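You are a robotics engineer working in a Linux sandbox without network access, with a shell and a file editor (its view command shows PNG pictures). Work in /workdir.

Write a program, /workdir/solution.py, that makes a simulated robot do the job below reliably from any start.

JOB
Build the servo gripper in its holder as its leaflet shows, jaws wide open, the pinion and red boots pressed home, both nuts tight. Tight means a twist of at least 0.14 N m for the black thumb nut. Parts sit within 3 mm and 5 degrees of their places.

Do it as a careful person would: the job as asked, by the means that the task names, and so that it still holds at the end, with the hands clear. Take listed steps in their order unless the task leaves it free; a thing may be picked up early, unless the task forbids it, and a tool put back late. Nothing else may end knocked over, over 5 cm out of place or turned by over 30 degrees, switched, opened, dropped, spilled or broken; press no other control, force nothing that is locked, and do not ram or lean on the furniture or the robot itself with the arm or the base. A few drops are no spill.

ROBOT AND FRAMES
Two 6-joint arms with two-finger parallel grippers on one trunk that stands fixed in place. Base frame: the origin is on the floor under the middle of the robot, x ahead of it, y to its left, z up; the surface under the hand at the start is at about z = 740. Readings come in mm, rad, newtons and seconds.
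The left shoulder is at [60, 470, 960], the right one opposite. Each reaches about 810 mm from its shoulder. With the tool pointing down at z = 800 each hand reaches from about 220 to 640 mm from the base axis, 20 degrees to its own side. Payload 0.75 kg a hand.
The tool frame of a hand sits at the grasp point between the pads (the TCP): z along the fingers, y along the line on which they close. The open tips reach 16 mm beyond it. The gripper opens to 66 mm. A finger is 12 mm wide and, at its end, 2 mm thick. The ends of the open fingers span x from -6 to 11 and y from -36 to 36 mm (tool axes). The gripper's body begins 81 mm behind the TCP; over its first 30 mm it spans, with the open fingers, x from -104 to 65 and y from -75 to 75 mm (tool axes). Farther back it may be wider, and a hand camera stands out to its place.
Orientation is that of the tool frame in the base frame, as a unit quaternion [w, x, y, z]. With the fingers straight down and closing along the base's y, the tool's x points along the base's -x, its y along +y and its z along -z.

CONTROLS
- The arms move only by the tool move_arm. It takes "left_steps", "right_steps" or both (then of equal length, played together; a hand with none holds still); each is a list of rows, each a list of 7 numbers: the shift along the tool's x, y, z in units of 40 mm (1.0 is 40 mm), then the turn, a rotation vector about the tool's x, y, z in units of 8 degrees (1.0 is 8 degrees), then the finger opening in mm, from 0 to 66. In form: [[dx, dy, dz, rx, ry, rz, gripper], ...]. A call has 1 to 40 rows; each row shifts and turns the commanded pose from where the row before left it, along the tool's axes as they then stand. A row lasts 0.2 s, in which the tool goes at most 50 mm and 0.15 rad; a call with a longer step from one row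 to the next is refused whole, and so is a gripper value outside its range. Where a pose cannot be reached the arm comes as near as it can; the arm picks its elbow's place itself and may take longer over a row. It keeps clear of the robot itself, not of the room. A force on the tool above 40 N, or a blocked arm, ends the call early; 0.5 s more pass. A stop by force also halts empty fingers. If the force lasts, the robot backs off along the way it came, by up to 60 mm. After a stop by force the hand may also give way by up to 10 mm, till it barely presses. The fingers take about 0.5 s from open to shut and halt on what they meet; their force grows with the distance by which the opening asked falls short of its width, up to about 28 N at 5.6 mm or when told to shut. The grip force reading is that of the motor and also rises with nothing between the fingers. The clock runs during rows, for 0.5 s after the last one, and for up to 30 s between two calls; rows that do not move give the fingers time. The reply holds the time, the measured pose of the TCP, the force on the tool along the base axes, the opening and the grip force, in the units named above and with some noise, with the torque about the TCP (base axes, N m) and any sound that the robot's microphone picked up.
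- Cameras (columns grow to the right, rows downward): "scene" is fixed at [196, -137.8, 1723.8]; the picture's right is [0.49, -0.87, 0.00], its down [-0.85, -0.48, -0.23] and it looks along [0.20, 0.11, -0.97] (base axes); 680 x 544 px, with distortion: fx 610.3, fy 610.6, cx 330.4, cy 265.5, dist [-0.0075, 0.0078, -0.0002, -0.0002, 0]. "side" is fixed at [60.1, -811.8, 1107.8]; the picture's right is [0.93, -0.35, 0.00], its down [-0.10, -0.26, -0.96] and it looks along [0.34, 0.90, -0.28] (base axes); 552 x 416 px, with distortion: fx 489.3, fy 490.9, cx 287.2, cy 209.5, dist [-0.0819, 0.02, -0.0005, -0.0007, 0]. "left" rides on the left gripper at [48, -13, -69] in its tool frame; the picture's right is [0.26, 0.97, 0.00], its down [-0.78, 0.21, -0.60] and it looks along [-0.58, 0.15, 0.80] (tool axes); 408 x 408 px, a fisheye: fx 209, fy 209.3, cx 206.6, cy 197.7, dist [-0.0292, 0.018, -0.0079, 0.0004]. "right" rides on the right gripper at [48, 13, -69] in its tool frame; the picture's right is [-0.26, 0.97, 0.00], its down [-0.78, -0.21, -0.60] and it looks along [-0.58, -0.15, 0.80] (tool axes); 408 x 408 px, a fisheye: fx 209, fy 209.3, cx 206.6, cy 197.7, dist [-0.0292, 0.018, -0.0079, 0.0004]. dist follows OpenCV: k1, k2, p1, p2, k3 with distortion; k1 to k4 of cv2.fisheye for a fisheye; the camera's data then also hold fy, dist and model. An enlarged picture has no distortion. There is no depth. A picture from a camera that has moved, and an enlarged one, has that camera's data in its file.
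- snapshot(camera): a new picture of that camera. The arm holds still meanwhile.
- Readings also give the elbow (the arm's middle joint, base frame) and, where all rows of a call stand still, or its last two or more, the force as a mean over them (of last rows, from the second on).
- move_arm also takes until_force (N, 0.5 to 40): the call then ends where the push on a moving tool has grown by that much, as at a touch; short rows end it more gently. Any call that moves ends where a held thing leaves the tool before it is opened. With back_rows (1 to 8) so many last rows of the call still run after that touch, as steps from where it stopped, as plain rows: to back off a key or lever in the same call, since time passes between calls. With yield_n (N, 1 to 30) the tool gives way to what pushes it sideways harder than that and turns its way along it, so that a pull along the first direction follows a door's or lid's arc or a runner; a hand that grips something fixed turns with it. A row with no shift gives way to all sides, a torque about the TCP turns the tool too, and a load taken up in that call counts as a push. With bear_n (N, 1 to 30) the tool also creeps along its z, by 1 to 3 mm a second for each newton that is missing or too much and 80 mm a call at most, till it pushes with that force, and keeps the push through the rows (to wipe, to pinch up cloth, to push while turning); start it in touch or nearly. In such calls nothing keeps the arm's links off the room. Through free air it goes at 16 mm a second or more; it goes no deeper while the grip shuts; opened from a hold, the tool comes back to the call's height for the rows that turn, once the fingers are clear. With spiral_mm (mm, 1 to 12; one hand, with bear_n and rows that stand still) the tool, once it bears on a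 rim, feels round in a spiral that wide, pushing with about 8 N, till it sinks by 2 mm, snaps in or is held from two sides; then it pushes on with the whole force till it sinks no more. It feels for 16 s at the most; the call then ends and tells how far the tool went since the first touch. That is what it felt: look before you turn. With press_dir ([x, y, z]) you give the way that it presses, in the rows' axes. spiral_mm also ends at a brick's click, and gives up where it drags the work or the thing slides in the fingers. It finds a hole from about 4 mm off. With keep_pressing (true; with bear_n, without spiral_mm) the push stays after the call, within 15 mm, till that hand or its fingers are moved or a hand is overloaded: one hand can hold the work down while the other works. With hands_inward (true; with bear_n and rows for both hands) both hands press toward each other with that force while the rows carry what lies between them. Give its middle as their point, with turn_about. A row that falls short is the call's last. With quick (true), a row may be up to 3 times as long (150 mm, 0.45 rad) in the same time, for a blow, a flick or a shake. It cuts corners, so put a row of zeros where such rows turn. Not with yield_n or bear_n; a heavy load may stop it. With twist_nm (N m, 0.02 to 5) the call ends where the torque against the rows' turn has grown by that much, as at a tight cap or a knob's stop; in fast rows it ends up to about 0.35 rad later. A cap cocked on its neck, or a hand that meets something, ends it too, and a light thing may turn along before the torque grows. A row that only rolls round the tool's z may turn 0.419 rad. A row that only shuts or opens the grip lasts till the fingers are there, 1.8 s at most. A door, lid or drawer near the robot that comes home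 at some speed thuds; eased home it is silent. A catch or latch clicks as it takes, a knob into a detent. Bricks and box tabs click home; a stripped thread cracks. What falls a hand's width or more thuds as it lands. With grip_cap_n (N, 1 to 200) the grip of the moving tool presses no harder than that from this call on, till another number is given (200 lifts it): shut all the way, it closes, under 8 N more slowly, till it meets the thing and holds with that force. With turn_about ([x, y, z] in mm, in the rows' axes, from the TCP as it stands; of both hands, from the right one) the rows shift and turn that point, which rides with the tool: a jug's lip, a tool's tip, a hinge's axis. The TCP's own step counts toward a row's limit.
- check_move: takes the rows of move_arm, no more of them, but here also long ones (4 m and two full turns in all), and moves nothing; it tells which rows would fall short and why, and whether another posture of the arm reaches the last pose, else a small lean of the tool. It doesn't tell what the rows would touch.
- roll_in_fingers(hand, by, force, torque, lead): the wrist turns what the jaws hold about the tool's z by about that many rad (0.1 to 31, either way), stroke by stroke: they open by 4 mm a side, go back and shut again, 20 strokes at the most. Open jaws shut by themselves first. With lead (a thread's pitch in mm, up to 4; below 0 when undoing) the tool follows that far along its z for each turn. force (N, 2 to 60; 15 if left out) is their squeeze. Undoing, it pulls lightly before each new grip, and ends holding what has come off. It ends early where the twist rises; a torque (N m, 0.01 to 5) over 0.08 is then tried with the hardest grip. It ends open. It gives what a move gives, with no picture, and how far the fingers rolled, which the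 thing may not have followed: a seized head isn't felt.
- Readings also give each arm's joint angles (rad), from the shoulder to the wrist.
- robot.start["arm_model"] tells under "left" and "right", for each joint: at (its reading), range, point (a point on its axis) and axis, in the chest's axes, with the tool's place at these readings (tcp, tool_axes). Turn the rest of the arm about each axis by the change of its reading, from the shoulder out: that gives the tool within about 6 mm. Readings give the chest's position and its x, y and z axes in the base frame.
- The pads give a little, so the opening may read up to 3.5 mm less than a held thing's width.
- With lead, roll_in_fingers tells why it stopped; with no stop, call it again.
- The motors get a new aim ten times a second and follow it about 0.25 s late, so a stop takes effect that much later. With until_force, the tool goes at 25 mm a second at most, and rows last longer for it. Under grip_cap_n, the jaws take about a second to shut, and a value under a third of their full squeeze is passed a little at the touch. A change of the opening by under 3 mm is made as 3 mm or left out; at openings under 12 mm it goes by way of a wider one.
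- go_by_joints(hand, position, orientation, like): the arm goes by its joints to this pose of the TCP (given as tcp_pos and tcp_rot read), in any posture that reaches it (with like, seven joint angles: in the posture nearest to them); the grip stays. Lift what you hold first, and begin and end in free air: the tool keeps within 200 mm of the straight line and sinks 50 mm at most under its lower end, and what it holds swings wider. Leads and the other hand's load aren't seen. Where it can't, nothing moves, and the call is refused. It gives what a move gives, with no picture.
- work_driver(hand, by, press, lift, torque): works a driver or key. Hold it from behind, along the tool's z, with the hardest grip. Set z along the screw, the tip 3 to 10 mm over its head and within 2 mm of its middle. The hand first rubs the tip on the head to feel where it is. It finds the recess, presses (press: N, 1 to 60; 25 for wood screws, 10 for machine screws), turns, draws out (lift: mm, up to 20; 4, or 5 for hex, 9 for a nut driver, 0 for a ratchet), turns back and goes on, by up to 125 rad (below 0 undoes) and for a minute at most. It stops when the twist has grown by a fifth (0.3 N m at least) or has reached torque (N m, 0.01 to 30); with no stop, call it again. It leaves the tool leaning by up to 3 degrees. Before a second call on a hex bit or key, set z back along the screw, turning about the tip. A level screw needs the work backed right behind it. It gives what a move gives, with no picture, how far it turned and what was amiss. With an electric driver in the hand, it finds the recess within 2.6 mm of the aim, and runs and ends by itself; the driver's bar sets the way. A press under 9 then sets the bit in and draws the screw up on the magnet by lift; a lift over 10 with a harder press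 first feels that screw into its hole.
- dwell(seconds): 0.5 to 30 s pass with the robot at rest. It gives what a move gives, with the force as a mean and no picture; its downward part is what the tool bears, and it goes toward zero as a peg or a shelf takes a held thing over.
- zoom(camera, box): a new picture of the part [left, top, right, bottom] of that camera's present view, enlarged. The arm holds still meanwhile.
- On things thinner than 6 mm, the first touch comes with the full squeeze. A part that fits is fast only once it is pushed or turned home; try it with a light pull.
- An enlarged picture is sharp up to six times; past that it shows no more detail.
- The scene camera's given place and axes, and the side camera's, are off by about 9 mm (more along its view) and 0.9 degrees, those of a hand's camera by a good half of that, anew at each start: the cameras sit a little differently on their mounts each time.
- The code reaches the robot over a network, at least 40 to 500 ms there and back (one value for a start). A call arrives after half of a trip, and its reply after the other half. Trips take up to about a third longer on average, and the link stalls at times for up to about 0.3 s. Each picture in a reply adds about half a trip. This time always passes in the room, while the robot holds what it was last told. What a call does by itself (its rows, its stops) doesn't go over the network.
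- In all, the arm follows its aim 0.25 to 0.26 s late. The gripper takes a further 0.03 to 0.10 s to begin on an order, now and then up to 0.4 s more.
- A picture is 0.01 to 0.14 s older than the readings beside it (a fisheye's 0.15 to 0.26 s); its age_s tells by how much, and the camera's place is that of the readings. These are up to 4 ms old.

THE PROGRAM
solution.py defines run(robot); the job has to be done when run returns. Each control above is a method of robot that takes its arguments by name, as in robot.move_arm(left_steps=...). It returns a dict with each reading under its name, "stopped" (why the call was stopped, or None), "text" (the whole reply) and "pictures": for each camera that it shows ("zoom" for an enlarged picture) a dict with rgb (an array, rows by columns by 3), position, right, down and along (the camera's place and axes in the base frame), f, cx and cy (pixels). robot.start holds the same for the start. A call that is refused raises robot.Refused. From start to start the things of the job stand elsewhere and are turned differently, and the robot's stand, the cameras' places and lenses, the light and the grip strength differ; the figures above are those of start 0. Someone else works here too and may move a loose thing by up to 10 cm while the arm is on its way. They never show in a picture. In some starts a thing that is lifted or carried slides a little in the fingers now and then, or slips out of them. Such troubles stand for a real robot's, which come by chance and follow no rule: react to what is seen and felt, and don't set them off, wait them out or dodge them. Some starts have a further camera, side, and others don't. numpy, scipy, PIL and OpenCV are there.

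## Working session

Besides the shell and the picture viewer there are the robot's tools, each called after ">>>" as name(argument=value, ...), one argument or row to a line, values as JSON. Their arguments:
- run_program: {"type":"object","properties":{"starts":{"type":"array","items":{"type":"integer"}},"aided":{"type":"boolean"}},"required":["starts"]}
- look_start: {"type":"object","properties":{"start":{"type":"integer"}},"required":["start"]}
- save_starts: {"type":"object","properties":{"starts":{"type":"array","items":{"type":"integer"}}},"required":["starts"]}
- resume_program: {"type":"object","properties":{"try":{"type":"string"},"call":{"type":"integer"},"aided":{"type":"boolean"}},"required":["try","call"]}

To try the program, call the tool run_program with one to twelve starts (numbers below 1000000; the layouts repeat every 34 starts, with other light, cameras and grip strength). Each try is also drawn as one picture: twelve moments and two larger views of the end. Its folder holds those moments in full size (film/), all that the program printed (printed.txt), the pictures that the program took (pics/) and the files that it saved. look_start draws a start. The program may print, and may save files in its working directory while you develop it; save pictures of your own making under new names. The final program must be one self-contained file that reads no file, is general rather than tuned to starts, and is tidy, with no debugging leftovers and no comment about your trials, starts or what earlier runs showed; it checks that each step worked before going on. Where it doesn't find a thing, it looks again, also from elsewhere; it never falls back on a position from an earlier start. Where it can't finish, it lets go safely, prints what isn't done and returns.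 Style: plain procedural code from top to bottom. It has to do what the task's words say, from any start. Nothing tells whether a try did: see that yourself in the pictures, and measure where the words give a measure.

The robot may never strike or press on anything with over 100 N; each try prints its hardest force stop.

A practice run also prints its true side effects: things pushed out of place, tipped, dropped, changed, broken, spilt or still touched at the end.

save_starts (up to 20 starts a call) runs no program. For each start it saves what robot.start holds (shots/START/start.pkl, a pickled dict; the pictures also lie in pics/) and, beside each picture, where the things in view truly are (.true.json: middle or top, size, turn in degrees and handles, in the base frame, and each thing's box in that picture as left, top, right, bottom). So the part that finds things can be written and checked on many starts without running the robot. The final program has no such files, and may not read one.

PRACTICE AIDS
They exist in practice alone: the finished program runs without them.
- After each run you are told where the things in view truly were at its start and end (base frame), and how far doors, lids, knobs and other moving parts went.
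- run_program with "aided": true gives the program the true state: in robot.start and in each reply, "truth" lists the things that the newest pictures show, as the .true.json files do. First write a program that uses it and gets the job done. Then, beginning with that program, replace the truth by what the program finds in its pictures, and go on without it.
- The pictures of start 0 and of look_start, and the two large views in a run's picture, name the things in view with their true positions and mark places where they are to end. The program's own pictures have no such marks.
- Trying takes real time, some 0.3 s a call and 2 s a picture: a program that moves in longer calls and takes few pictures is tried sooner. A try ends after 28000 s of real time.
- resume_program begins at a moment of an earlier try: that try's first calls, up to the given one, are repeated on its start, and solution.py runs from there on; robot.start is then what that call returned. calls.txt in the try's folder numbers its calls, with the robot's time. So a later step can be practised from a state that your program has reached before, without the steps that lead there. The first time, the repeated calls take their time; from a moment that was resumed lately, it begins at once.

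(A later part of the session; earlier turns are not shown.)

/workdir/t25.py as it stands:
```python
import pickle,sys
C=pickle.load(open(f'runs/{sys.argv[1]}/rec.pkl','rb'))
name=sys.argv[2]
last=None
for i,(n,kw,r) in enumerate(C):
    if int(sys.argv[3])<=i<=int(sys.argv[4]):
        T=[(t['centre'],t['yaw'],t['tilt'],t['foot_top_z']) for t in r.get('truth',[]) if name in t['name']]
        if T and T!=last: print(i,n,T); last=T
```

View /workdir/v/a.png

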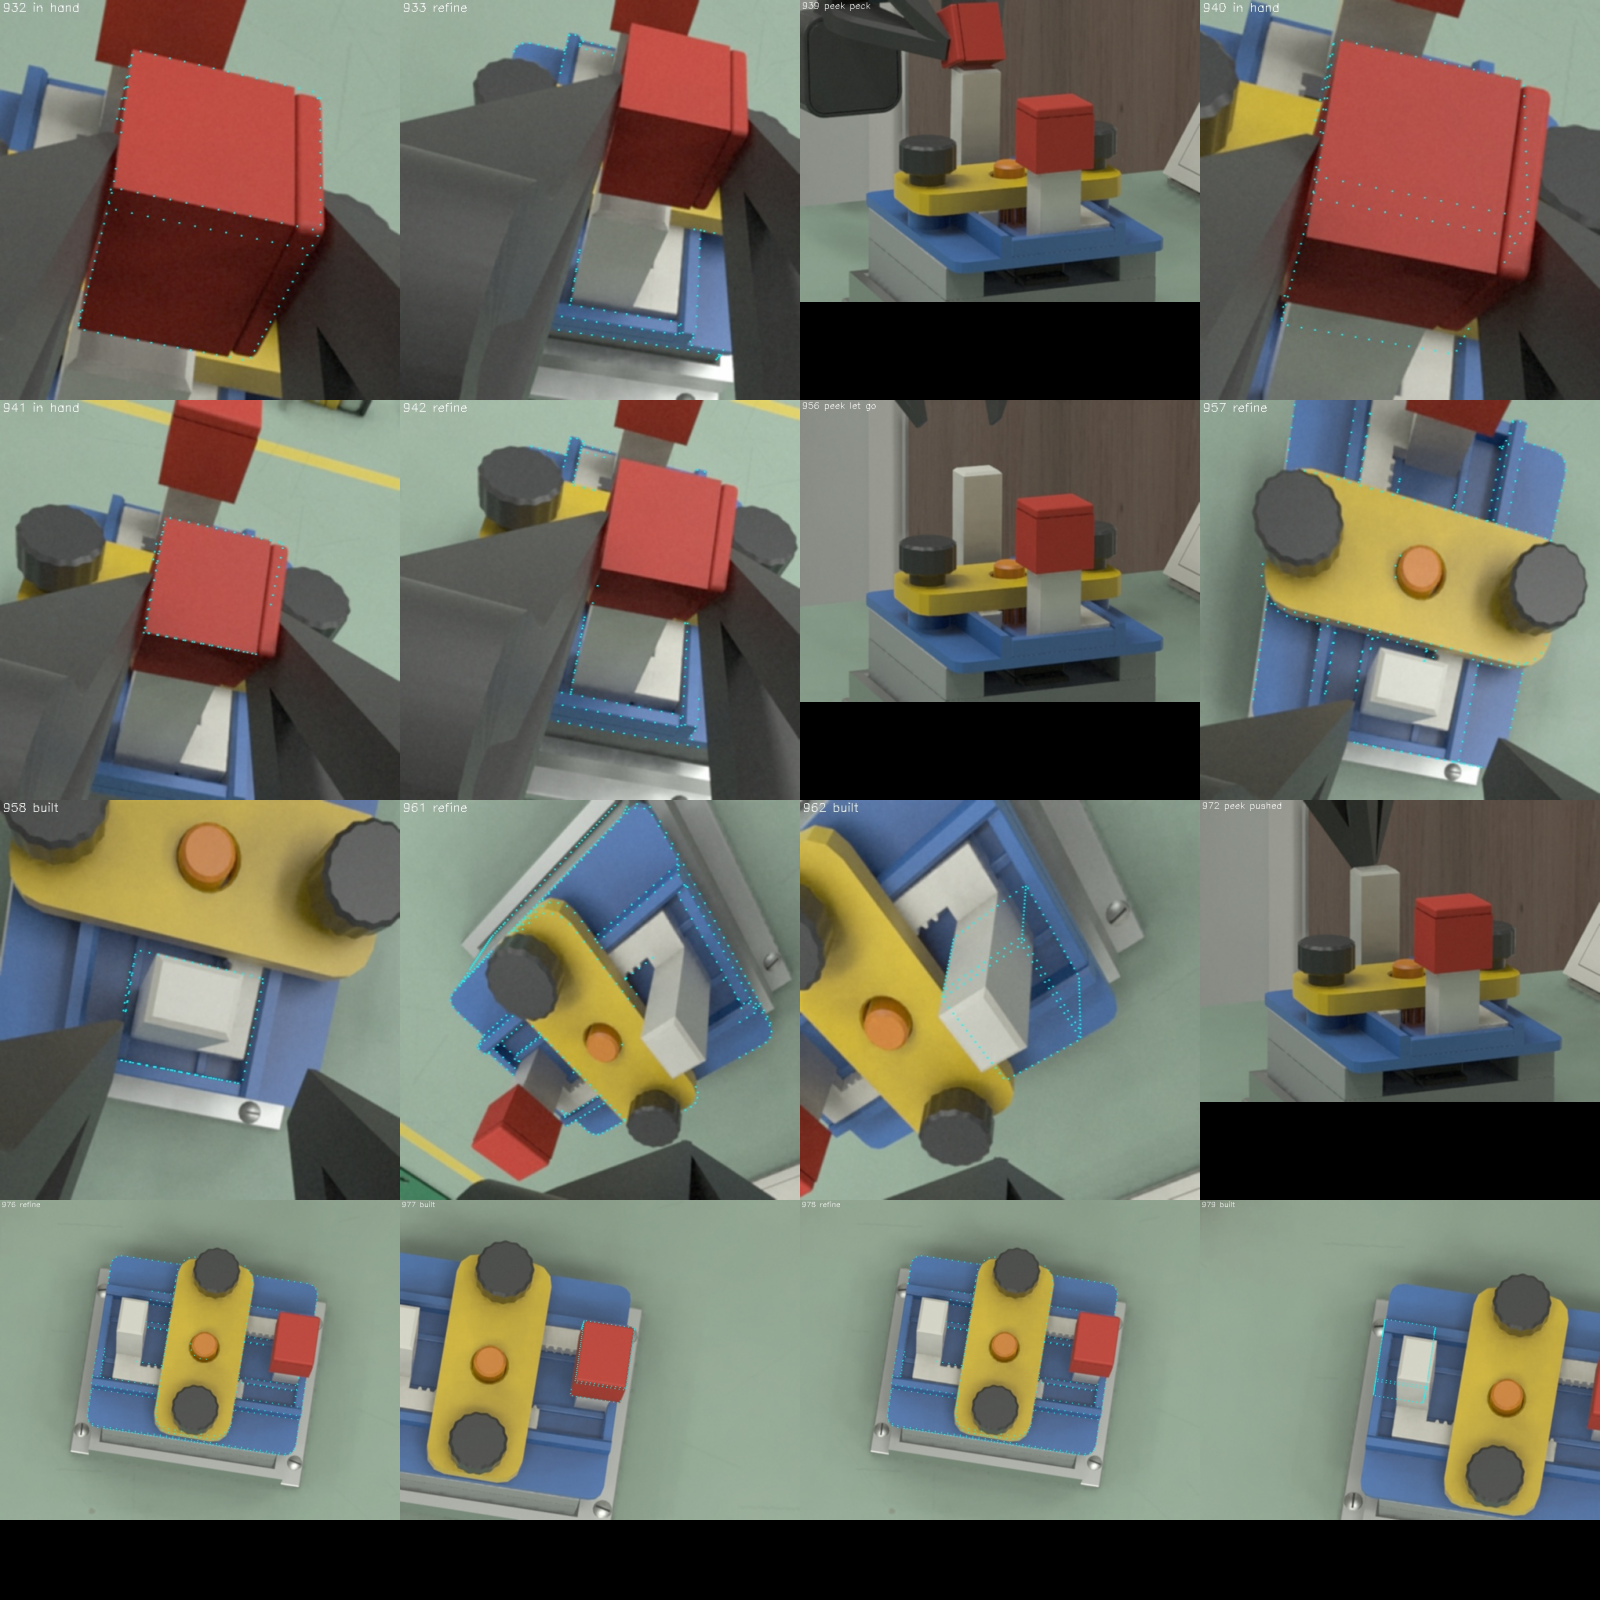

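```bash
cd /workdir; sed -n '741,787p' runs/034_start35/log.txt | cut -c1-260; python3 t25.py 034_start35 boot 876 926 | cut -c1-100
```

```text
876 1263 CHECKPOINT done boot cpu 104
879 1270 refine scene found 0.57 n 429 surprise 0.2 [0.2 0.1 0. -0. 0. 0.2]
879 1270 fixtures 650.0 [array([212., 5.])]
880 1270 refine scene found 0.58 n 431 surprise 0.0 [0. 0. 0. -0. 0. 0.]
881 1270 built rack scene found 0.77 n 186 [-2. -0.3 0.8 -0.1 -0. -0.8]
881 1270 plan boot part 0.7 seat 0.4 direct inf best 9.3 right askew at [0. 0. 12.] z [-0.87 0.43 0.25] x [-0.5 -0.75 -0.43] (1, array([380. , 18.2, 749.7, -69.3, -69.3, -69.3]))
882 1279 TRAVEL SHORT None (array([3.06, 1.8 , 15.61]), array([0.02, -0.03, 0. ]))
883 1279 refine right found 0.62 n 202 surprise 0.4 [-0.6 -1.8 -0.3 0.1 0.1 -0.4]
883 1279 part boot True [-0.4 -1.8 0. 0. 0. -0.4]
885 1282 sink 14 [-0.4 0.3 -0. ] [-1. -0. 4.]
886 1283 sink 5 [-0.4 0.5 -0.8] [-1. -1. 4.]
887 1284 sink 0 [0.6 -1.1 -0.4] [-0. 0. 4.]
888 1284 refine right found 0.61 n 202 surprise 1.3 [0.7 0.2 -1. -0. -0.1 -0.2]
888 1284 part boot True [-0. -0.4 0. 0. 0. -0.2]
891 1289 gripped 25.5 31.77480206969119 [([596.0, -89.0, 749.0], 101.0, 90, [740.0, 759.0]), ([486.0, -46.0, 831.0], 90.0, 0, [819.0, 843.0])]
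891 1289 slip [-1.5 -1.1 -1.5 1.1 0.3 -0.1]
893 1290 in hand found 0.29 n 171 [0.6 1. -2.1 9.4 -0.2 14.3]
894 1290 in hand found 0.40 n 121 [-2.3 -1. 2.7 -30.8 0. -49. ]
897 1299 in hand found 0.38 n 123 [-0.9 -0.9 3. -1. -5.5 -3.8]
898 1299 in hand found 0.45 n 123 [-1. -0.9 3.2 -0.7 -5.5 -3.5]
899 1302 sink 14 [-0.5 1.6 1.9] [0. 2. 2.]
900 1303 sink 4 [0.9 0.5 0.6] [-2. -4. 3.]
901 1304 sink -2.5 [0.1 0.4 -0.1] [-3. -5. 4.]
903 1306 opened [0. -0.2 -0.1] [-1. -4. -1.]
906 1308 refine right found 0.53 n 156 surprise 11.8 [-3.4 1.6 -2.5 0.8 0.4 -1.2]
906 1308 part boot True [-3.1 1.5 0. 0. 0. -1.1]
910 1315 refine scene found 0.58 n 442 surprise 0.0 [0. 0. 0. -0. 0. 0.]
911 1315 refine scene found 0.46 n 121 surprise 0.8 [-0.7 0.8 -0.1 -0.1 -0.2 -0.4]
911 1315 part boot True [-0.7 0.8 0. 0. 0. -0.4]
911 1315 fixtures 650.0 [array([212., 5.])]
912 1315 refine scene found 0.58 n 442 surprise 0.0 [0. 0. 0. -0. 0. 0.]
913 1315 built rack scene found 0.78 n 186 [0. -0.3 0.8 -0.1 -0. -0.8]
913 1315 plan boot part 0.0 seat 0.4 direct 3.2 best 3.2 left build at [0. 0. 15.] z [-0.91 0. -0.42] x [-0.42 0. 0.91] None
914 1325 TRAVEL SHORT None (array([-2.25, -4.92, 13.17]), array([-0.03, -0.01, -0. ]))
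915 1325 refine left found 0.63 n 159 surprise 8.6 [1.2 -1.3 -3.1 0.7 0.5 0. ]
915 1325 part boot True [1.7 -2.3 0. 0. 0. 0.1]
916 1325 refine left found 0.63 n 159 surprise 2.8 [0.6 -0.7 -0.8 0.4 0.3 0. ]
916 1325 part boot True [0.4 -0.6 0. 0. 0. 0. ]
918 1328 sink 14 [-0.9 2.2 -1.7] [-3. 4. 4.]
919 1329 sink 5 [0.6 -0.9 0.9] [-3. 6. 4.]
920 1330 sink 0 [-0.2 -0.6 1.1] [-1. 3. 3.]
921 1330 refine left found 0.52 n 157 surprise 4.6 [0.4 -0.1 0.1 0.4 -0.6 1.1]
921 1330 part boot True [0.2 -0.2 0. 0. 0. 1.2]
923 1334 gripped 19.4 22.5 [([378.0, -28.0, 749.0], 28.0, 91, [740.0, 759.0]), ([486.0, -46.0, 831.0], 90.0, 0, [819.0, 843.0])]
923 1334 slip [-0.7 -0. -1.1 -0.8 -0.7 -1.1]
925 1336 in hand found 0.46 n 126 [1.9 -0.2 -1.5 0.2 2.1 -1.1]
928 1345 in hand found 0.51 n 122 [-0.3 0. 1.5 0.4 -4.2 -0.2]
876 move_arm [([596.0, -90.0, 749.0], -62.0, 90, [740.0, 759.0]), ([486.0, -46.0, 831.0], 90.0, 0, [
889 move_arm [([596.0, -89.0, 749.0], 116.0, 90, [740.0, 759.0]), ([486.0, -46.0, 831.0], 90.0, 0, [
890 move_arm [([596.0, -89.0, 749.0], 115.0, 90, [740.0, 759.0]), ([486.0, -46.0, 831.0], 90.0, 0, [
891 move_arm [([596.0, -89.0, 749.0], 101.0, 90, [740.0, 759.0]), ([486.0, -46.0, 831.0], 90.0, 0, [
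892 move_arm [([594.0, -90.0, 771.0], 16.0, 90, [762.0, 781.0]), ([486.0, -46.0, 831.0], 90.0, 0, [8
894 zoom [([594.0, -90.0, 771.0], 15.0, 90, [762.0, 781.0]), ([486.0, -46.0, 831.0], 90.0, 0, [819.0
895 move_arm [([593.0, -91.0, 873.0], 39.0, 90, [864.0, 882.0]), ([486.0, -46.0, 831.0], 90.0, 0, [8
896 move_arm [([386.0, -28.0, 783.0], 100.0, 91, [773.0, 793.0]), ([486.0, -46.0, 831.0], 90.0, 0, [
899 move_arm [([380.0, -29.0, 766.0], -13.0, 93, [755.0, 776.0]), ([486.0, -46.0, 831.0], 90.0, 0, [
900 move_arm [([379.0, -28.0, 757.0], -19.0, 93, [746.0, 767.0]), ([486.0, -46.0, 831.0], 90.0, 0, [
901 move_arm [([379.0, -28.0, 751.0], -20.0, 93, [740.0, 762.0]), ([486.0, -46.0, 831.0], 90.0, 0, [
902 move_arm [([379.0, -28.0, 751.0], -21.0, 93, [740.0, 761.0]), ([486.0, -46.0, 831.0], 90.0, 0, [
903 move_arm [([379.0, -28.0, 749.0], -122.0, 90, [740.0, 759.0]), ([486.0, -46.0, 831.0], 90.0, 0, 
904 move_arm [([379.0, -28.0, 749.0], -135.0, 90, [740.0, 759.0]), ([486.0, -46.0, 831.0], 90.0, 0, 
922 move_arm [([378.0, -28.0, 749.0], 28.0, 91, [740.0, 759.0]), ([486.0, -46.0, 831.0], 90.0, 0, [8
924 move_arm [([379.0, -29.0, 775.0], 36.0, 91, [765.0, 784.0]), ([486.0, -46.0, 831.0], 90.0, 0, [8
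925 zoom [([379.0, -29.0, 776.0], 40.0, 91, [766.0, 785.0]), ([486.0, -46.0, 831.0], 90.0, 0, [819.0
926 move_arm [([379.0, -28.0, 871.0], 33.0, 91, [861.0, 880.0]), ([486.0, -46.0, 831.0], 90.0, 0, [8
```

```bash
cd /workdir; cat src/i_survey.py
```

```text
# ---------------------------------------------------------------------------
# Finding things on the table by their colours and outlines
# ---------------------------------------------------------------------------

# Logarithms of red over green, blue over green and brightness, each against the green mat's.
TONES = {"mat": (0, 0, 0), "shade": (0, 0, -0.45), "board": (-0.35, -0.12, -0.35), "tape": (0.3, -0.62, 0.05),
         "blue": (-0.28, 0.66, -0.5), "yellow": (0.35, -1.1, -0.05), "orange": (0.65, -0.52, -0.33),
         "red": (1.2, 0, -0.55), "black": (0.08, 0.04, -1.1), "dark": (0.13, 0.1, -0.55),
         "grey": (0.15, 0.12, -0.1), "white": (0.17, 0.08, 0.35)}
MAT = ["mat", "shade"]
COLOURS = {"holder": ["white", "grey", "dark", "black"], "servo": ["black", "dark"], "plate": ["blue"],
           "pinion": ["orange"], "rack": ["white", "grey"], "cover": ["yellow", "tape"], "nut": ["black", "dark"],
           "boot": ["red"]}

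# The part of the table that the hands reach (from and to x, from and to y), and the step of its map.
REACHED = (200, 800, -420, 420)
MAP_STEP = 2.0

# The share of a kind's edges that a picture has to show; a nut's knurled rim is not in its shape.
EDGES_NEEDED = {kind: 0.33 for kind in SHAPES} | {"nut": 0.22}

# Views of the holder that show up an arm's offsets: lean, swing and roll of the tool in degrees, and distance.
CALIBRATION_VIEWS = [(10, 0, 0, 125), (20, 35, 60, 105), (40, 20, 140, 115), (15, -20, 20, 90),
                     (25, -35, -65, 110), (35, -10, -140, 90)]


def viewing_pose(work, arm, target, lean, swing, roll, distance):
    """A pose in free air with the target ahead of the fingers; it leans as much more as the reach needs."""
    heading = np.arctan2(*(target - arm["shoulder"])[1::-1])
    for more in range(0, 60, 5):
        pose = tool_along(heading + swing * DEG * (1 - more / 80), (lean + more) * DEG) @ turn_z(roll * DEG)
        pose = shift(target) @ pose @ shift(15, 0, -distance)
        pose = lifted(pose, max(0.0, travel_height(work) + 12 - lowest_point(arm, pose)))
        if posture_cost(arm, pose) < 3:
            return pose
    return None


def go_and_look(work, target, swing, distance):
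    """Bring the nearer hand to where it sees the target. Gives its camera, or None."""
    for arm in sorted(work["arms"].values(), key=lambda arm: np.linalg.norm(target - arm["shoulder"])):
        for lean in (25, 5):
            pose = viewing_pose(work, arm, target, lean, swing, 0, distance)
            if pose is not None:
                make_room(work, arm)
                travel(work, arm, pose, WIDE_OPEN)
                return arm["hand"]
    return None


def calibrate(work, arm):
    """Learn the offsets of an arm's joints and camera. Tells whether enough views were good."""
    make_room(work, arm)
    surprises, fingers = [], False
    for angles in CALIBRATION_VIEWS:
        pose = viewing_pose(work, arm, apply(holder_pose(work), [0, 0, 35]), *angles)
        if pose is None:
            continue
        travel(work, arm, pose, WIDE_OPEN)
        fingers = fingers or look_at_fingers(work, arm)
        fit = look_at_housing(work, arm["hand"])
        surprises += [fit["surprise"]] if fit["good"] else []
    note("calibrated", arm["hand"], len(surprises), known(work, arm["hand"] + " base"), known(work, "holder"), known(work, arm["hand"] + " joints") / DEG, six(from_six(known(work, arm["hand"]))))  #D
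    if not fingers or len(surprises) < 4:
        return False
    arm["looseness"] = np.clip(arm["looseness"] * np.sqrt(np.mean(surprises[1:]) / 3), 0.7, 5)
    note("looseness", arm["looseness"])  #D
    return True


def mark_colours(view):
    """Give each pixel of a view the name of the nearest tone."""
    rgb = view["rgb"] + 4
    green = (rgb[..., 1] > 1.08 * rgb[..., 0]) & (rgb[..., 1] > 1.04 * rgb[..., 2]) & (rgb[..., 1] > 60)
    mat = np.median(rgb[green], axis=0) if green.mean() > 0.02 else rgb.mean() * np.array([0.93, 1.12, 0.96])
    logs = np.log(rgb / mat)
    tones = np.dstack([logs[..., 0] - logs[..., 1], logs[..., 2] - logs[..., 1], logs.mean(axis=2)])
    distances = [np.sum(((tones - tone) * [1, 1, 0.35]) ** 2, axis=2) for tone in TONES.values()]
    view["colours"] = np.argmin(distances, axis=0)
    return view


def grown(mask, size):
    return cv2.dilate(np.uint8(mask), np.ones((size, size)))


def opened(mask, size):
    """The mask without what is narrower than so many pixels."""
    return cv2.morphologyEx(np.uint8(mask), cv2.MORPH_OPEN, np.ones((size, size)))


def coloured(view, names):
    return np.isin(view["colours"], [list(TONES).index(name) for name in names])


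def without(view, mask):
    """The view with bare mat in place of what the mask covers."""
    return dict(view, colours=np.where(mask, list(TONES).index("mat"), view["colours"]))


def on_level(view, camera, pixel, height):
    """The point of the room at that height which a pixel shows."""
    ray = camera[:3, :3] @ [*((pixel - view["centre"]) / view["f"]), 1]
    return camera[:3, 3] + ray * (height - camera[2, 3]) / ray[2]


def paint(image, view, bodies, corner=(0, 0), scale=1.0):
    """Fill the outlines of bodies that are given in the camera's frame."""
    for shape, pose in bodies:
        for corners in shape["pieces"]:
            pixels = np.clip((project(view, apply(pose, corners)) - corner) * scale, -3000, 3000)
            cv2.fillConvexPoly(image, cv2.convexHull(np.round(pixels * 16).astype(np.int32)), 1, shift=4)
    return image


def covered_by(work, view, bodies, grow=0):
    """The pixels of a view that bodies of the room cover, and so many more all round."""
    mask = paint(np.zeros(view["rgb"].shape[:2], np.uint8), view, placed(inverse(true_camera(work, view)), bodies))
    return grown(mask, 2 * grow + 1) > 0


def shapes_of(kind):
    return [SHAPES["holder"], SHAPES["housing"]] if kind == "holder" else [SHAPES[kind]]


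def bodies_of(kind, pose):
    return [(shape, pose) for shape in shapes_of(kind)]


def scan(work, view, kind, poses, radius, grain):
    """Slide each pose by up to radius mm to where its outline is full of the kind's colour and stands free.

    The poses share one middle. Gives pairs of score and pose, the best first.
    """
    camera, middle = true_camera(work, view), middle_of(kind, poses[0])
    to_camera = inverse(camera)
    seen = apply(to_camera, middle)
    if seen[2] < 40:
        return []
    scale = seen[2] / view["f"] / grain
    size = max(np.linalg.norm(shape["corners"] - centre_of(kind), axis=1).max() for shape in shapes_of(kind))
    half, span = int((size * 1.2 + 6) / grain), int(radius / grain)
    grid = np.dstack(np.meshgrid(*[np.arange(-half - span, half + span + 1) / scale] * 2)) + project(view, seen)
    inside = np.all((grid >= 0) & (grid < view["size"]), axis=2)
    own, other = (sample(mask.astype(np.float32), grid) * inside
                  for mask in (coloured(view, COLOURS[kind]), ~coloured(view, MAT)))
    if own.sum() * grain ** 2 < 100:
        return []
    around, matches = (0.7 * own + 0.3 * other).astype(np.float32), []
    for pose in poses:
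        mask = paint(np.zeros((2 * half + 1,) * 2, np.float32), view, bodies_of(kind, to_camera @ pose),
                     project(view, seen) - half / scale, scale)
        ring = cv2.dilate(mask, np.ones((int(10 / grain) | 1,) * 2)) - mask
        score = (cv2.matchTemplate(own.astype(np.float32), mask / (mask.sum() + 1), cv2.TM_CCORR)
                 - cv2.matchTemplate(around, ring / (ring.sum() + 1), cv2.TM_CCORR))
        _, best, _, place = cv2.minMaxLoc(score)
        target = on_level(view, camera, project(view, seen) + (np.array(place) - span) / scale, middle[2])
        matches.append((best, shift(target - middle) @ pose))
    return sorted(matches, key=lambda match: -match[0])


def candidates(work, view, kind, centre, radius):
    """The likeliest places of a kind within the radius of the centre, short of the leaflet with its pictures."""
    matches, count = [], int(np.ceil(radius / 55))
    for offset in itertools.product((np.arange(count) - (count - 1) / 2) * 110, repeat=2):
        if np.hypot(*offset) < radius + 40 and centre[0] + offset[0] < work["leaflet"] + 40:
            poses = lying_at(work, kind, centre[:2] + offset, RESTS[kind][:1], 15)
            matches += scan(work, view, kind, poses, 80, 2.0)[:1]
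    chosen = []
    for score, pose in sorted(matches, key=lambda match: -match[0]):
        middle = middle_of(kind, pose)
        in_range = np.hypot(*(middle - centre)[:2]) < radius and middle[0] < work["leaflet"]
        if in_range and all(np.linalg.norm(middle - other) > 20 for _, other in chosen):
            chosen.append((score, middle))
    note("candidates", kind, [("%.2f" % s, p[:2].round()) for s, p in chosen[:4]])  #D
    return [middle for score, middle in chosen[:3] if score > max(0.12, chosen[0][0] - 0.25)]


def any_side_down(kind):
    """Turns that put each side of a part, and each direction in between, downward."""
    turns = []
    for tilt in np.arange(0, 181, 15 if SYMMETRY[kind] > 2 else 22.5) * DEG:
        count = 1 if SYMMETRY[kind] > 2 or np.sin(tilt) < 0.1 else 4 * int(1.3 + 3 * np.sin(tilt)) // SYMMETRY[kind]
        turns += [turn_y(tilt) @ turn_z(2 * np.pi * k / count / SYMMETRY[kind]) for k in range(count)]
    return turns


def marks_seen(view, bodies, screens):
    """How much of the marks on the bodies a view shows; that tells their ends apart."""
    edges = seen_edges(view, [(dict(shape, edges=shape["marks"], rounds=[]), pose) for shape, pose in bodies], screens)
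    return match_edges(view, *edge_pixels(view, edges), 1.5)[1].mean() if len(edges) > 5 else 0.0


def close_view(work, camera, kind, middles):
    """An enlarged picture that holds a thing of that kind at any of these places, and the camera's pose for it."""
    reach = np.linalg.norm(SHAPES[kind]["high"] - SHAPES[kind]["low"]) / 2 + 22
    around = reach * np.vstack([np.eye(3), -np.eye(3)])
    view = take_view(work, camera, np.vstack([middle + around for middle in middles]), 0)
    return dict(view, eye=true_camera(work, view), screens=hand_screens(work, view))


def fit_guess(view, kind, guess, bodies, starts=None):
    """Refine a guess of a thing's pose by a view, and add to its score how well it fits."""
    to_camera, pivot = inverse(view["eye"]), shift(middle_of(kind, guess["pose"]))
    own, screens = bodies_of(kind, to_camera @ guess["pose"]), view["screens"] + placed(to_camera, bodies)
    if starts:
        starts = [about(to_camera, start) for start in starts]
        fit = locate(view, own, to_camera @ pivot, guess["doubt"], screens, starts, 4.0, 2)
    else:
        fit = fit_edges(view, own, to_camera @ pivot, guess["doubt"], screens)
    score = (fit["found"] + 0.4 * marks_seen(view, placed(fit["motion"], own), screens)) * min(1.0, fit["count"] / 40)
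    return {"pose": about(pivot, from_six(fit["six"])) @ guess["pose"], "score": guess["score"] + score,
            "doubt": np.linalg.inv(np.linalg.inv(guess["doubt"]) + fit["information"]) + spread(1.0, 1.5)}


def fit_matches(view, kind, matches, most, degrees):
    """Guesses of a thing's pose, from so many of the best matches that are turned differently."""
    guesses, tried = [], []
    for score, pose in sorted(matches, key=lambda match: -match[0] - 0.05 * (np.abs(match[1][2, :3]).max() > 0.99)):
        if len(tried) < most and all(np.linalg.norm(apart(kind, pose, other)[3:]) > 25 * DEG for other in tried):
            tried.append(pose)
            guess = {"pose": pose, "doubt": spread([2.5, 2.5, 1.5], degrees), "score": score}
            guesses.append(fit_guess(view, kind, guess, []))
    return guesses


def near_holder(work, point):
    """Whether a thing that is seen at this point may lie up on the housing."""
    return np.linalg.norm((point - holder_pose(work)[:3, 3])[:2]) < 120


def examine(work, camera, kind, middle, tumbled):
    """Look closely at what may be a thing of that kind. Gives guesses of its pose, the best first.

    One that has not tumbled lies on the table as it came.
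    """
    make_room(work, work["arms"].get(camera))
    view = mark_colours(close_view(work, camera, kind, [middle]))
    matches = scan(work, view, kind, lying_at(work, kind, middle, RESTS[kind][:1], 7.5), 24 if tumbled else 14, 0.8)
    guesses = fit_matches(view, kind, matches, 5, [0.3, 0.3, 5])
    if tumbled:
        poses = lying_at(work, kind, middle, any_side_down(kind), 15)
        matches = scan(work, view, kind, poses, 24, 1.2)
        if near_holder(work, middle):
            rise_by = shift((view["eye"][:3, 3] - middle) * 55 / (view["eye"][2, 3] - middle[2]))
            matches += scan(work, view, kind, [rise_by @ pose for pose in poses], 24, 1.2)
        guesses += fit_matches(view, kind, matches, 36, 10)
    guesses.sort(key=lambda guess: -guess["score"])
    note("examine", kind, tumbled, [("%.2f" % g["score"], six(g["pose"])) for g in guesses[:3]])  #D
    if guesses: sketch(view, "examine %s %.2f" % (kind, guesses[0]["score"]), [(shape, inverse(view["eye"]) @ guesses[0]["pose"]) for shape in shapes_of(kind)])  #D
    return [dict(guess, view=view) for guess in guesses]


def best_quarter_turn(kind, pose, views, bodies):
    """A part may look much the same from its other end or side, so each quarter turn of its pose has its say."""
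    trials = []
    for quarter in range(4):
        turned = about(shift(middle_of(kind, pose)), turn_z(quarter * np.pi / 2)) @ pose
        trial = {"pose": turned, "doubt": spread(1.5, 3), "score": 0.1 * (quarter == 0)}
        for view in views:
            trial = fit_guess(view, kind, trial, bodies)
        trials.append(trial)
    note("quarters", kind, ["%.2f" % trial["score"] for trial in trials])  #D
    best = max(trials, key=lambda trial: trial["score"])
    return pose if best is trials[0] else best["pose"]


def cross_examine(work, part, guesses, tumbled):
    """Choose among guesses of a part's pose and find its height, by two views of a hand. Gives the pose, or None."""
    kind, bodies = part["kind"], obstacles(work, but=part, fixtures=False)
    first, middle = guesses[0]["view"], middle_of(kind, guesses[0]["pose"])
    ray = (first["eye"][:3, 3] - middle) / (first["eye"][2, 3] - middle[2])
    top = travel_height(work) + 10 if near_holder(work, middle) else table_height(work) + 40
    ends = [middle + ray * (height - middle[2]) for height in (table_height(work), top)]
    views = []
    for swing in (-40, 40):
        camera = go_and_look(work, np.mean(ends, axis=0), swing, 105)
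        views += [close_view(work, camera, kind, ends)] if camera else []
    results = []
    for guess in guesses[:12]:
        low = resting(work, kind, guess["pose"])[2, 3] - guess["pose"][2, 3]
        heights = np.arange(low, top - middle_of(kind, guess["pose"])[2], 6) if tumbled else [low]
        along = np.concatenate([ray, np.zeros(3)]) * (40 if tumbled else 1)
        trials = []
        for order in itertools.permutations(views):
            trial = dict(guess, doubt=guess["doubt"] + np.outer(along, along))
            for view in order:
                starts = [shift(ray * height) for height in heights] if view is order[0] else None
                trial = fit_guess(view, kind, trial, bodies, starts)
            trials.append(trial)
        for trial in trials:
            sunk = resting(work, kind, trial["pose"])[2, 3] - trial["pose"][2, 3]
            trial["score"] -= 0.15 * max(sunk - 2.5, 0)
        results.append(max(trials, key=lambda trial: trial["score"]))
    results.sort(key=lambda result: -result["score"])
    note("cross", kind, len(views), [("%.2f" % g["score"], six(g["pose"])) for g in results[:3]], truth(kind))  #D
    for view in [first] + views: sketch(view, "cross %s %.2f" % (kind, results[0]["score"]), [(SHAPES[kind], inverse(view["eye"]) @ results[0]["pose"])])  #D
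    if DEV["sketch"]: pickle.dump((dict(work, robot=None), part, guesses, views, tumbled), open("dbg/cross_%d.pkl" % DEV["n"], "wb")) if tumbled else None  #D
    if results[0]["score"] < 0.7 + 0.65 * len(views):
        return None
    return best_quarter_turn(kind, results[0]["pose"], [*views, first], bodies)


def search(work, view, part, centre, radius, tumbled):
    """The pose of a missing part within the radius of the centre, or None."""
    kind = part["kind"]
    places = [examine(work, view["camera"], kind, middle, tumbled)
              for middle in candidates(work, view, kind, centre, radius)]
    places = [guesses for guesses in places if guesses and guesses[0]["score"] >= (0.5 if tumbled else 1.2)]
    if not places:
        return None
    guesses = max(places, key=lambda guesses: guesses[0]["score"])
    pose = cross_examine(work, part, guesses, tumbled) if tumbled or kind == "boot" else guesses[0]["pose"]
    flat = None if pose is None else laid_flat(work, kind, pose)
    return pose if flat is None else flat


def look_at_part(work, camera, part, mm, degrees):
    """Find a loose part about where it is thought to lie. Gives how far it was from there, or None."""
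    kind, flat = part["kind"], laid_flat(work, part["kind"], part["pose"])
    pose = part["pose"] if flat is None else flat
    view = take_view(work, camera, apply(pose, SHAPES[kind]["corners"]), 4 + 2 * mm)
    middle = shift(middle_of(kind, pose))
    others = obstacles(work, but=part, fixtures=False)
    screens = hand_screens(work, view) + placed(inverse(true_camera(work, view)), others)
    doubt = spread(min(mm, 2.5), min(degrees, 5)) if flat is None else spread([mm, mm, 0.8], [0.3, 0.3, degrees])
    fit = refine(work, view, [(SHAPES[kind], inverse(middle) @ pose)],
                 lambda estimate: inverse(true_camera(work, view, estimate)) @ middle,
                 doubt, screens, EDGES_NEEDED[kind])
    if not fit["good"]:
        return None
    eye = true_camera(work, view)
    seen = eye @ fit["seen"]
    if flat is not None:
        seen = shift(on_level(view, eye, project(view, fit["seen"][:3, 3]), middle[2, 3])) @ turn_z(yaw_of(seen))
    note("part", kind, flat is not None, six(inverse(middle) @ seen))  #D
    part["pose"] = seen @ inverse(middle) @ pose
    return np.linalg.norm(to_six(inverse(middle) @ seen) * [1, 1, 1, 20, 20, 20])


def overview(work):
    """The scene camera's whole view, with the arms out of it."""
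    make_room(work)
    return mark_colours(take_view(work, "scene"))


def find_holder(work):
    """Tells whether the holder with its housing was found."""
    view = overview(work)
    for middle in candidates(work, view, "holder", np.array([520, 0, 0]), 320):
        for guess in examine(work, "scene", "holder", middle, False)[:1]:
            if guess["score"] > 1.0:
                work["estimate"][UNKNOWNS["holder"]] = [*guess["pose"][:2, 3], TABLE_HEIGHT, yaw_of(guess["pose"])]
                if look_at_housing(work, "scene")["good"]:
                    return True
    return False


def solid_body(corners):
    corners = np.asarray(corners, float)
    return make_shape([{"corners": corners, "edges": segment(corners[0], corners[1])}]), np.eye(4)


def from_above(work, view, names):
    """For a grid over the table: where a view shows these colours."""
    x0, x1, y0, y1 = REACHED
    x, y = np.meshgrid(np.arange(x0, x1, MAP_STEP), np.arange(y0, y1, MAP_STEP), indexing="ij")
    pixels = project(view, apply(inverse(true_camera(work, view)), np.dstack([x, y, 0 * x + table_height(work)])))
    inside = np.all((pixels >= 0) & (pixels < view["size"]), axis=2)
    return inside & (sample(coloured(view, names).astype(np.float32), pixels) > 0.5)


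def leaflet_foot(work, view):
    """How far ahead the leaflet stands on the table, behind the holder."""
    sheet = opened(from_above(work, view, ["white"]), 14)
    x = REACHED[0] + MAP_STEP * np.nonzero(sheet)[0]
    x = x[x > known(work, "holder")[0] + 90]
    return np.percentile(x, 1) if len(x) > 300 else np.inf


def map_table(work, view):
    """From a view without the kit: the free mat, and what else stands there as rough solids."""
    (x0, _, y0, y1), table = REACHED, table_height(work)
    shown, mat, yellow, white = (from_above(work, view, names) for names in (TONES, MAT, ["yellow", "tape"], ["white"]))
    tape = grown(yellow, 3) > opened(~mat, 9)
    taken = opened(~(mat | tape) | ~shown, 3)
    work["mat room"] = cv2.distanceTransform(np.pad(1 - taken, 1), cv2.DIST_L2, 5)[1:-1, 1:-1] * MAP_STEP
    top = cv2.convexHull(np.argwhere(work["mat room"] > 12)[:, ::-1].astype(np.int32))
    taken *= cv2.fillConvexPoly(np.zeros_like(taken), top, 1)
    work["fixtures"] = []
    for contour in cv2.findContours(taken, cv2.RETR_EXTERNAL, cv2.CHAIN_APPROX_NONE)[0]:
        blob = cv2.drawContours(np.zeros_like(taken), [contour], -1, 1, -1)
        width = 2 * MAP_STEP * cv2.distanceTransform(blob, cv2.DIST_L2, 5).max()
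        is_label = width < 32 and white[blob > 0].mean() > 0.3 and blob.sum() * MAP_STEP ** 2 > 2.5 * width ** 2
        if width > 10 and not is_label and white[blob > 0].sum() * MAP_STEP ** 2 < 8000:
            polygon = cv2.boxPoints(cv2.minAreaRect(contour))[:, ::-1] * MAP_STEP + [x0, y0]
            work["fixtures"].append(solid_body(raised(polygon, table, table + min(85, 1.6 * width))))
    if work["leaflet"] < np.inf:
        profile = ((0, 0), (90, 0), (90, 280))
        corners = [[work["leaflet"] + back, y, table + up] for y in (y0, y1) for back, up in profile]
        work["fixtures"].append(solid_body(corners))
    if DEV["sketch"]: cv2.imwrite("dbg/map_%d.png" % DEV["n"], np.uint8(np.dstack([taken * 255, np.minimum(work["mat room"] * 4, 255), white * 255]))[::-1, ::-1])  #D
    note("fixtures", work["leaflet"], [((s["low"] + s["high"])[:2] / 2 - known(work, "holder")[:2]).round() for s, _ in work["fixtures"] if s["high"][1] > known(work, "holder")[1] - 225])  #D


def mat_room(work, x, y):
    """How far a place is from the mat's edge and from things that are not of the kit."""
    row, column = int((x - REACHED[0]) / MAP_STEP), int((y - REACHED[2]) / MAP_STEP)
    rows, columns = work["mat room"].shape
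    return work["mat room"][row, column] if 0 <= row < rows and 0 <= column < columns else 0.0


def changes(picture, before):
    """Where a picture differs from an earlier one of the same camera."""
    ratio = np.log((picture + 12) / (before + 12))
    differs = np.abs(ratio - np.median(ratio, axis=(0, 1))).max(axis=2) > 0.14
    return grown(opened(differs, 3), 3) > 0


def last_seen(part):
    return part["last"] if part["pose"] is None else part["pose"]


def lose(part):
    """The part is not where it was thought to be, and may lie any way up."""
    part.update(state="loose", pose=None, last=last_seen(part))


def find_part(work, view, changed, part):
    """The pose of a missing part: where the table has changed, else anywhere on it, else from the hands."""
    kind, centre = part["kind"], holder_pose(work)[:3, 3]
    known_bodies, pose = obstacles(work, fixtures=False), None
    if part["last"] is not None:
        alike = [body for body in known_bodies
                 if any(body[0] is SHAPES[other] for other in HOLDS if COLOURS[other] == COLOURS[kind])]
        likely = changed | covered_by(work, view, bodies_of(kind, part["last"]), 5)
        likely &= ~covered_by(work, view, alike, 1)
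        pose = search(work, without(view, ~likely), part, centre, 380, True)
    if pose is None:
        pose = search(work, without(view, covered_by(work, view, known_bodies, 2)), part, centre, 380, False)
    for offset in ((90, 0), (0, 120), (0, -120), (-150, 90), (-150, -110)):
        place = centre + [*offset, 0]
        camera = go_and_look(work, place, 0, 170) if pose is None else None
        if camera:
            near = mark_colours(take_view(work, camera))
            hidden = known_bodies + placed(true_camera(work, near), hand_screens(work, near))
            pose = search(work, without(near, covered_by(work, near, hidden, 3)), part, place, 150, True)
    return pose


def survey(work):
    """Look the table over, and find each loose part that is not where it was. Gives the scene camera's picture."""
    view = overview(work)
    look_at_housing(work, "scene")
    work["leaflet"] = leaflet_foot(work, view)
    changed = changes(view["rgb"], view["rgb"] if work["before"] is None else work["before"])
    loose = [part for part in work["parts"] if part["state"] == "loose"]
    for part in loose:
        if part["pose"] is not None:
            disturbed = changed[covered_by(work, view, bodies_of(part["kind"], part["pose"]))].mean() > 0.15
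            if disturbed and look_at_part(work, "scene", part, 1.5, 2) is None:
                lose(part)
    for part in loose:
        if part["pose"] is None:
            part["pose"] = find_part(work, view, changed, part)
    map_table(work, without(view, covered_by(work, view, obstacles(work, fixtures=False), 2)))
    return view["rgb"]
```

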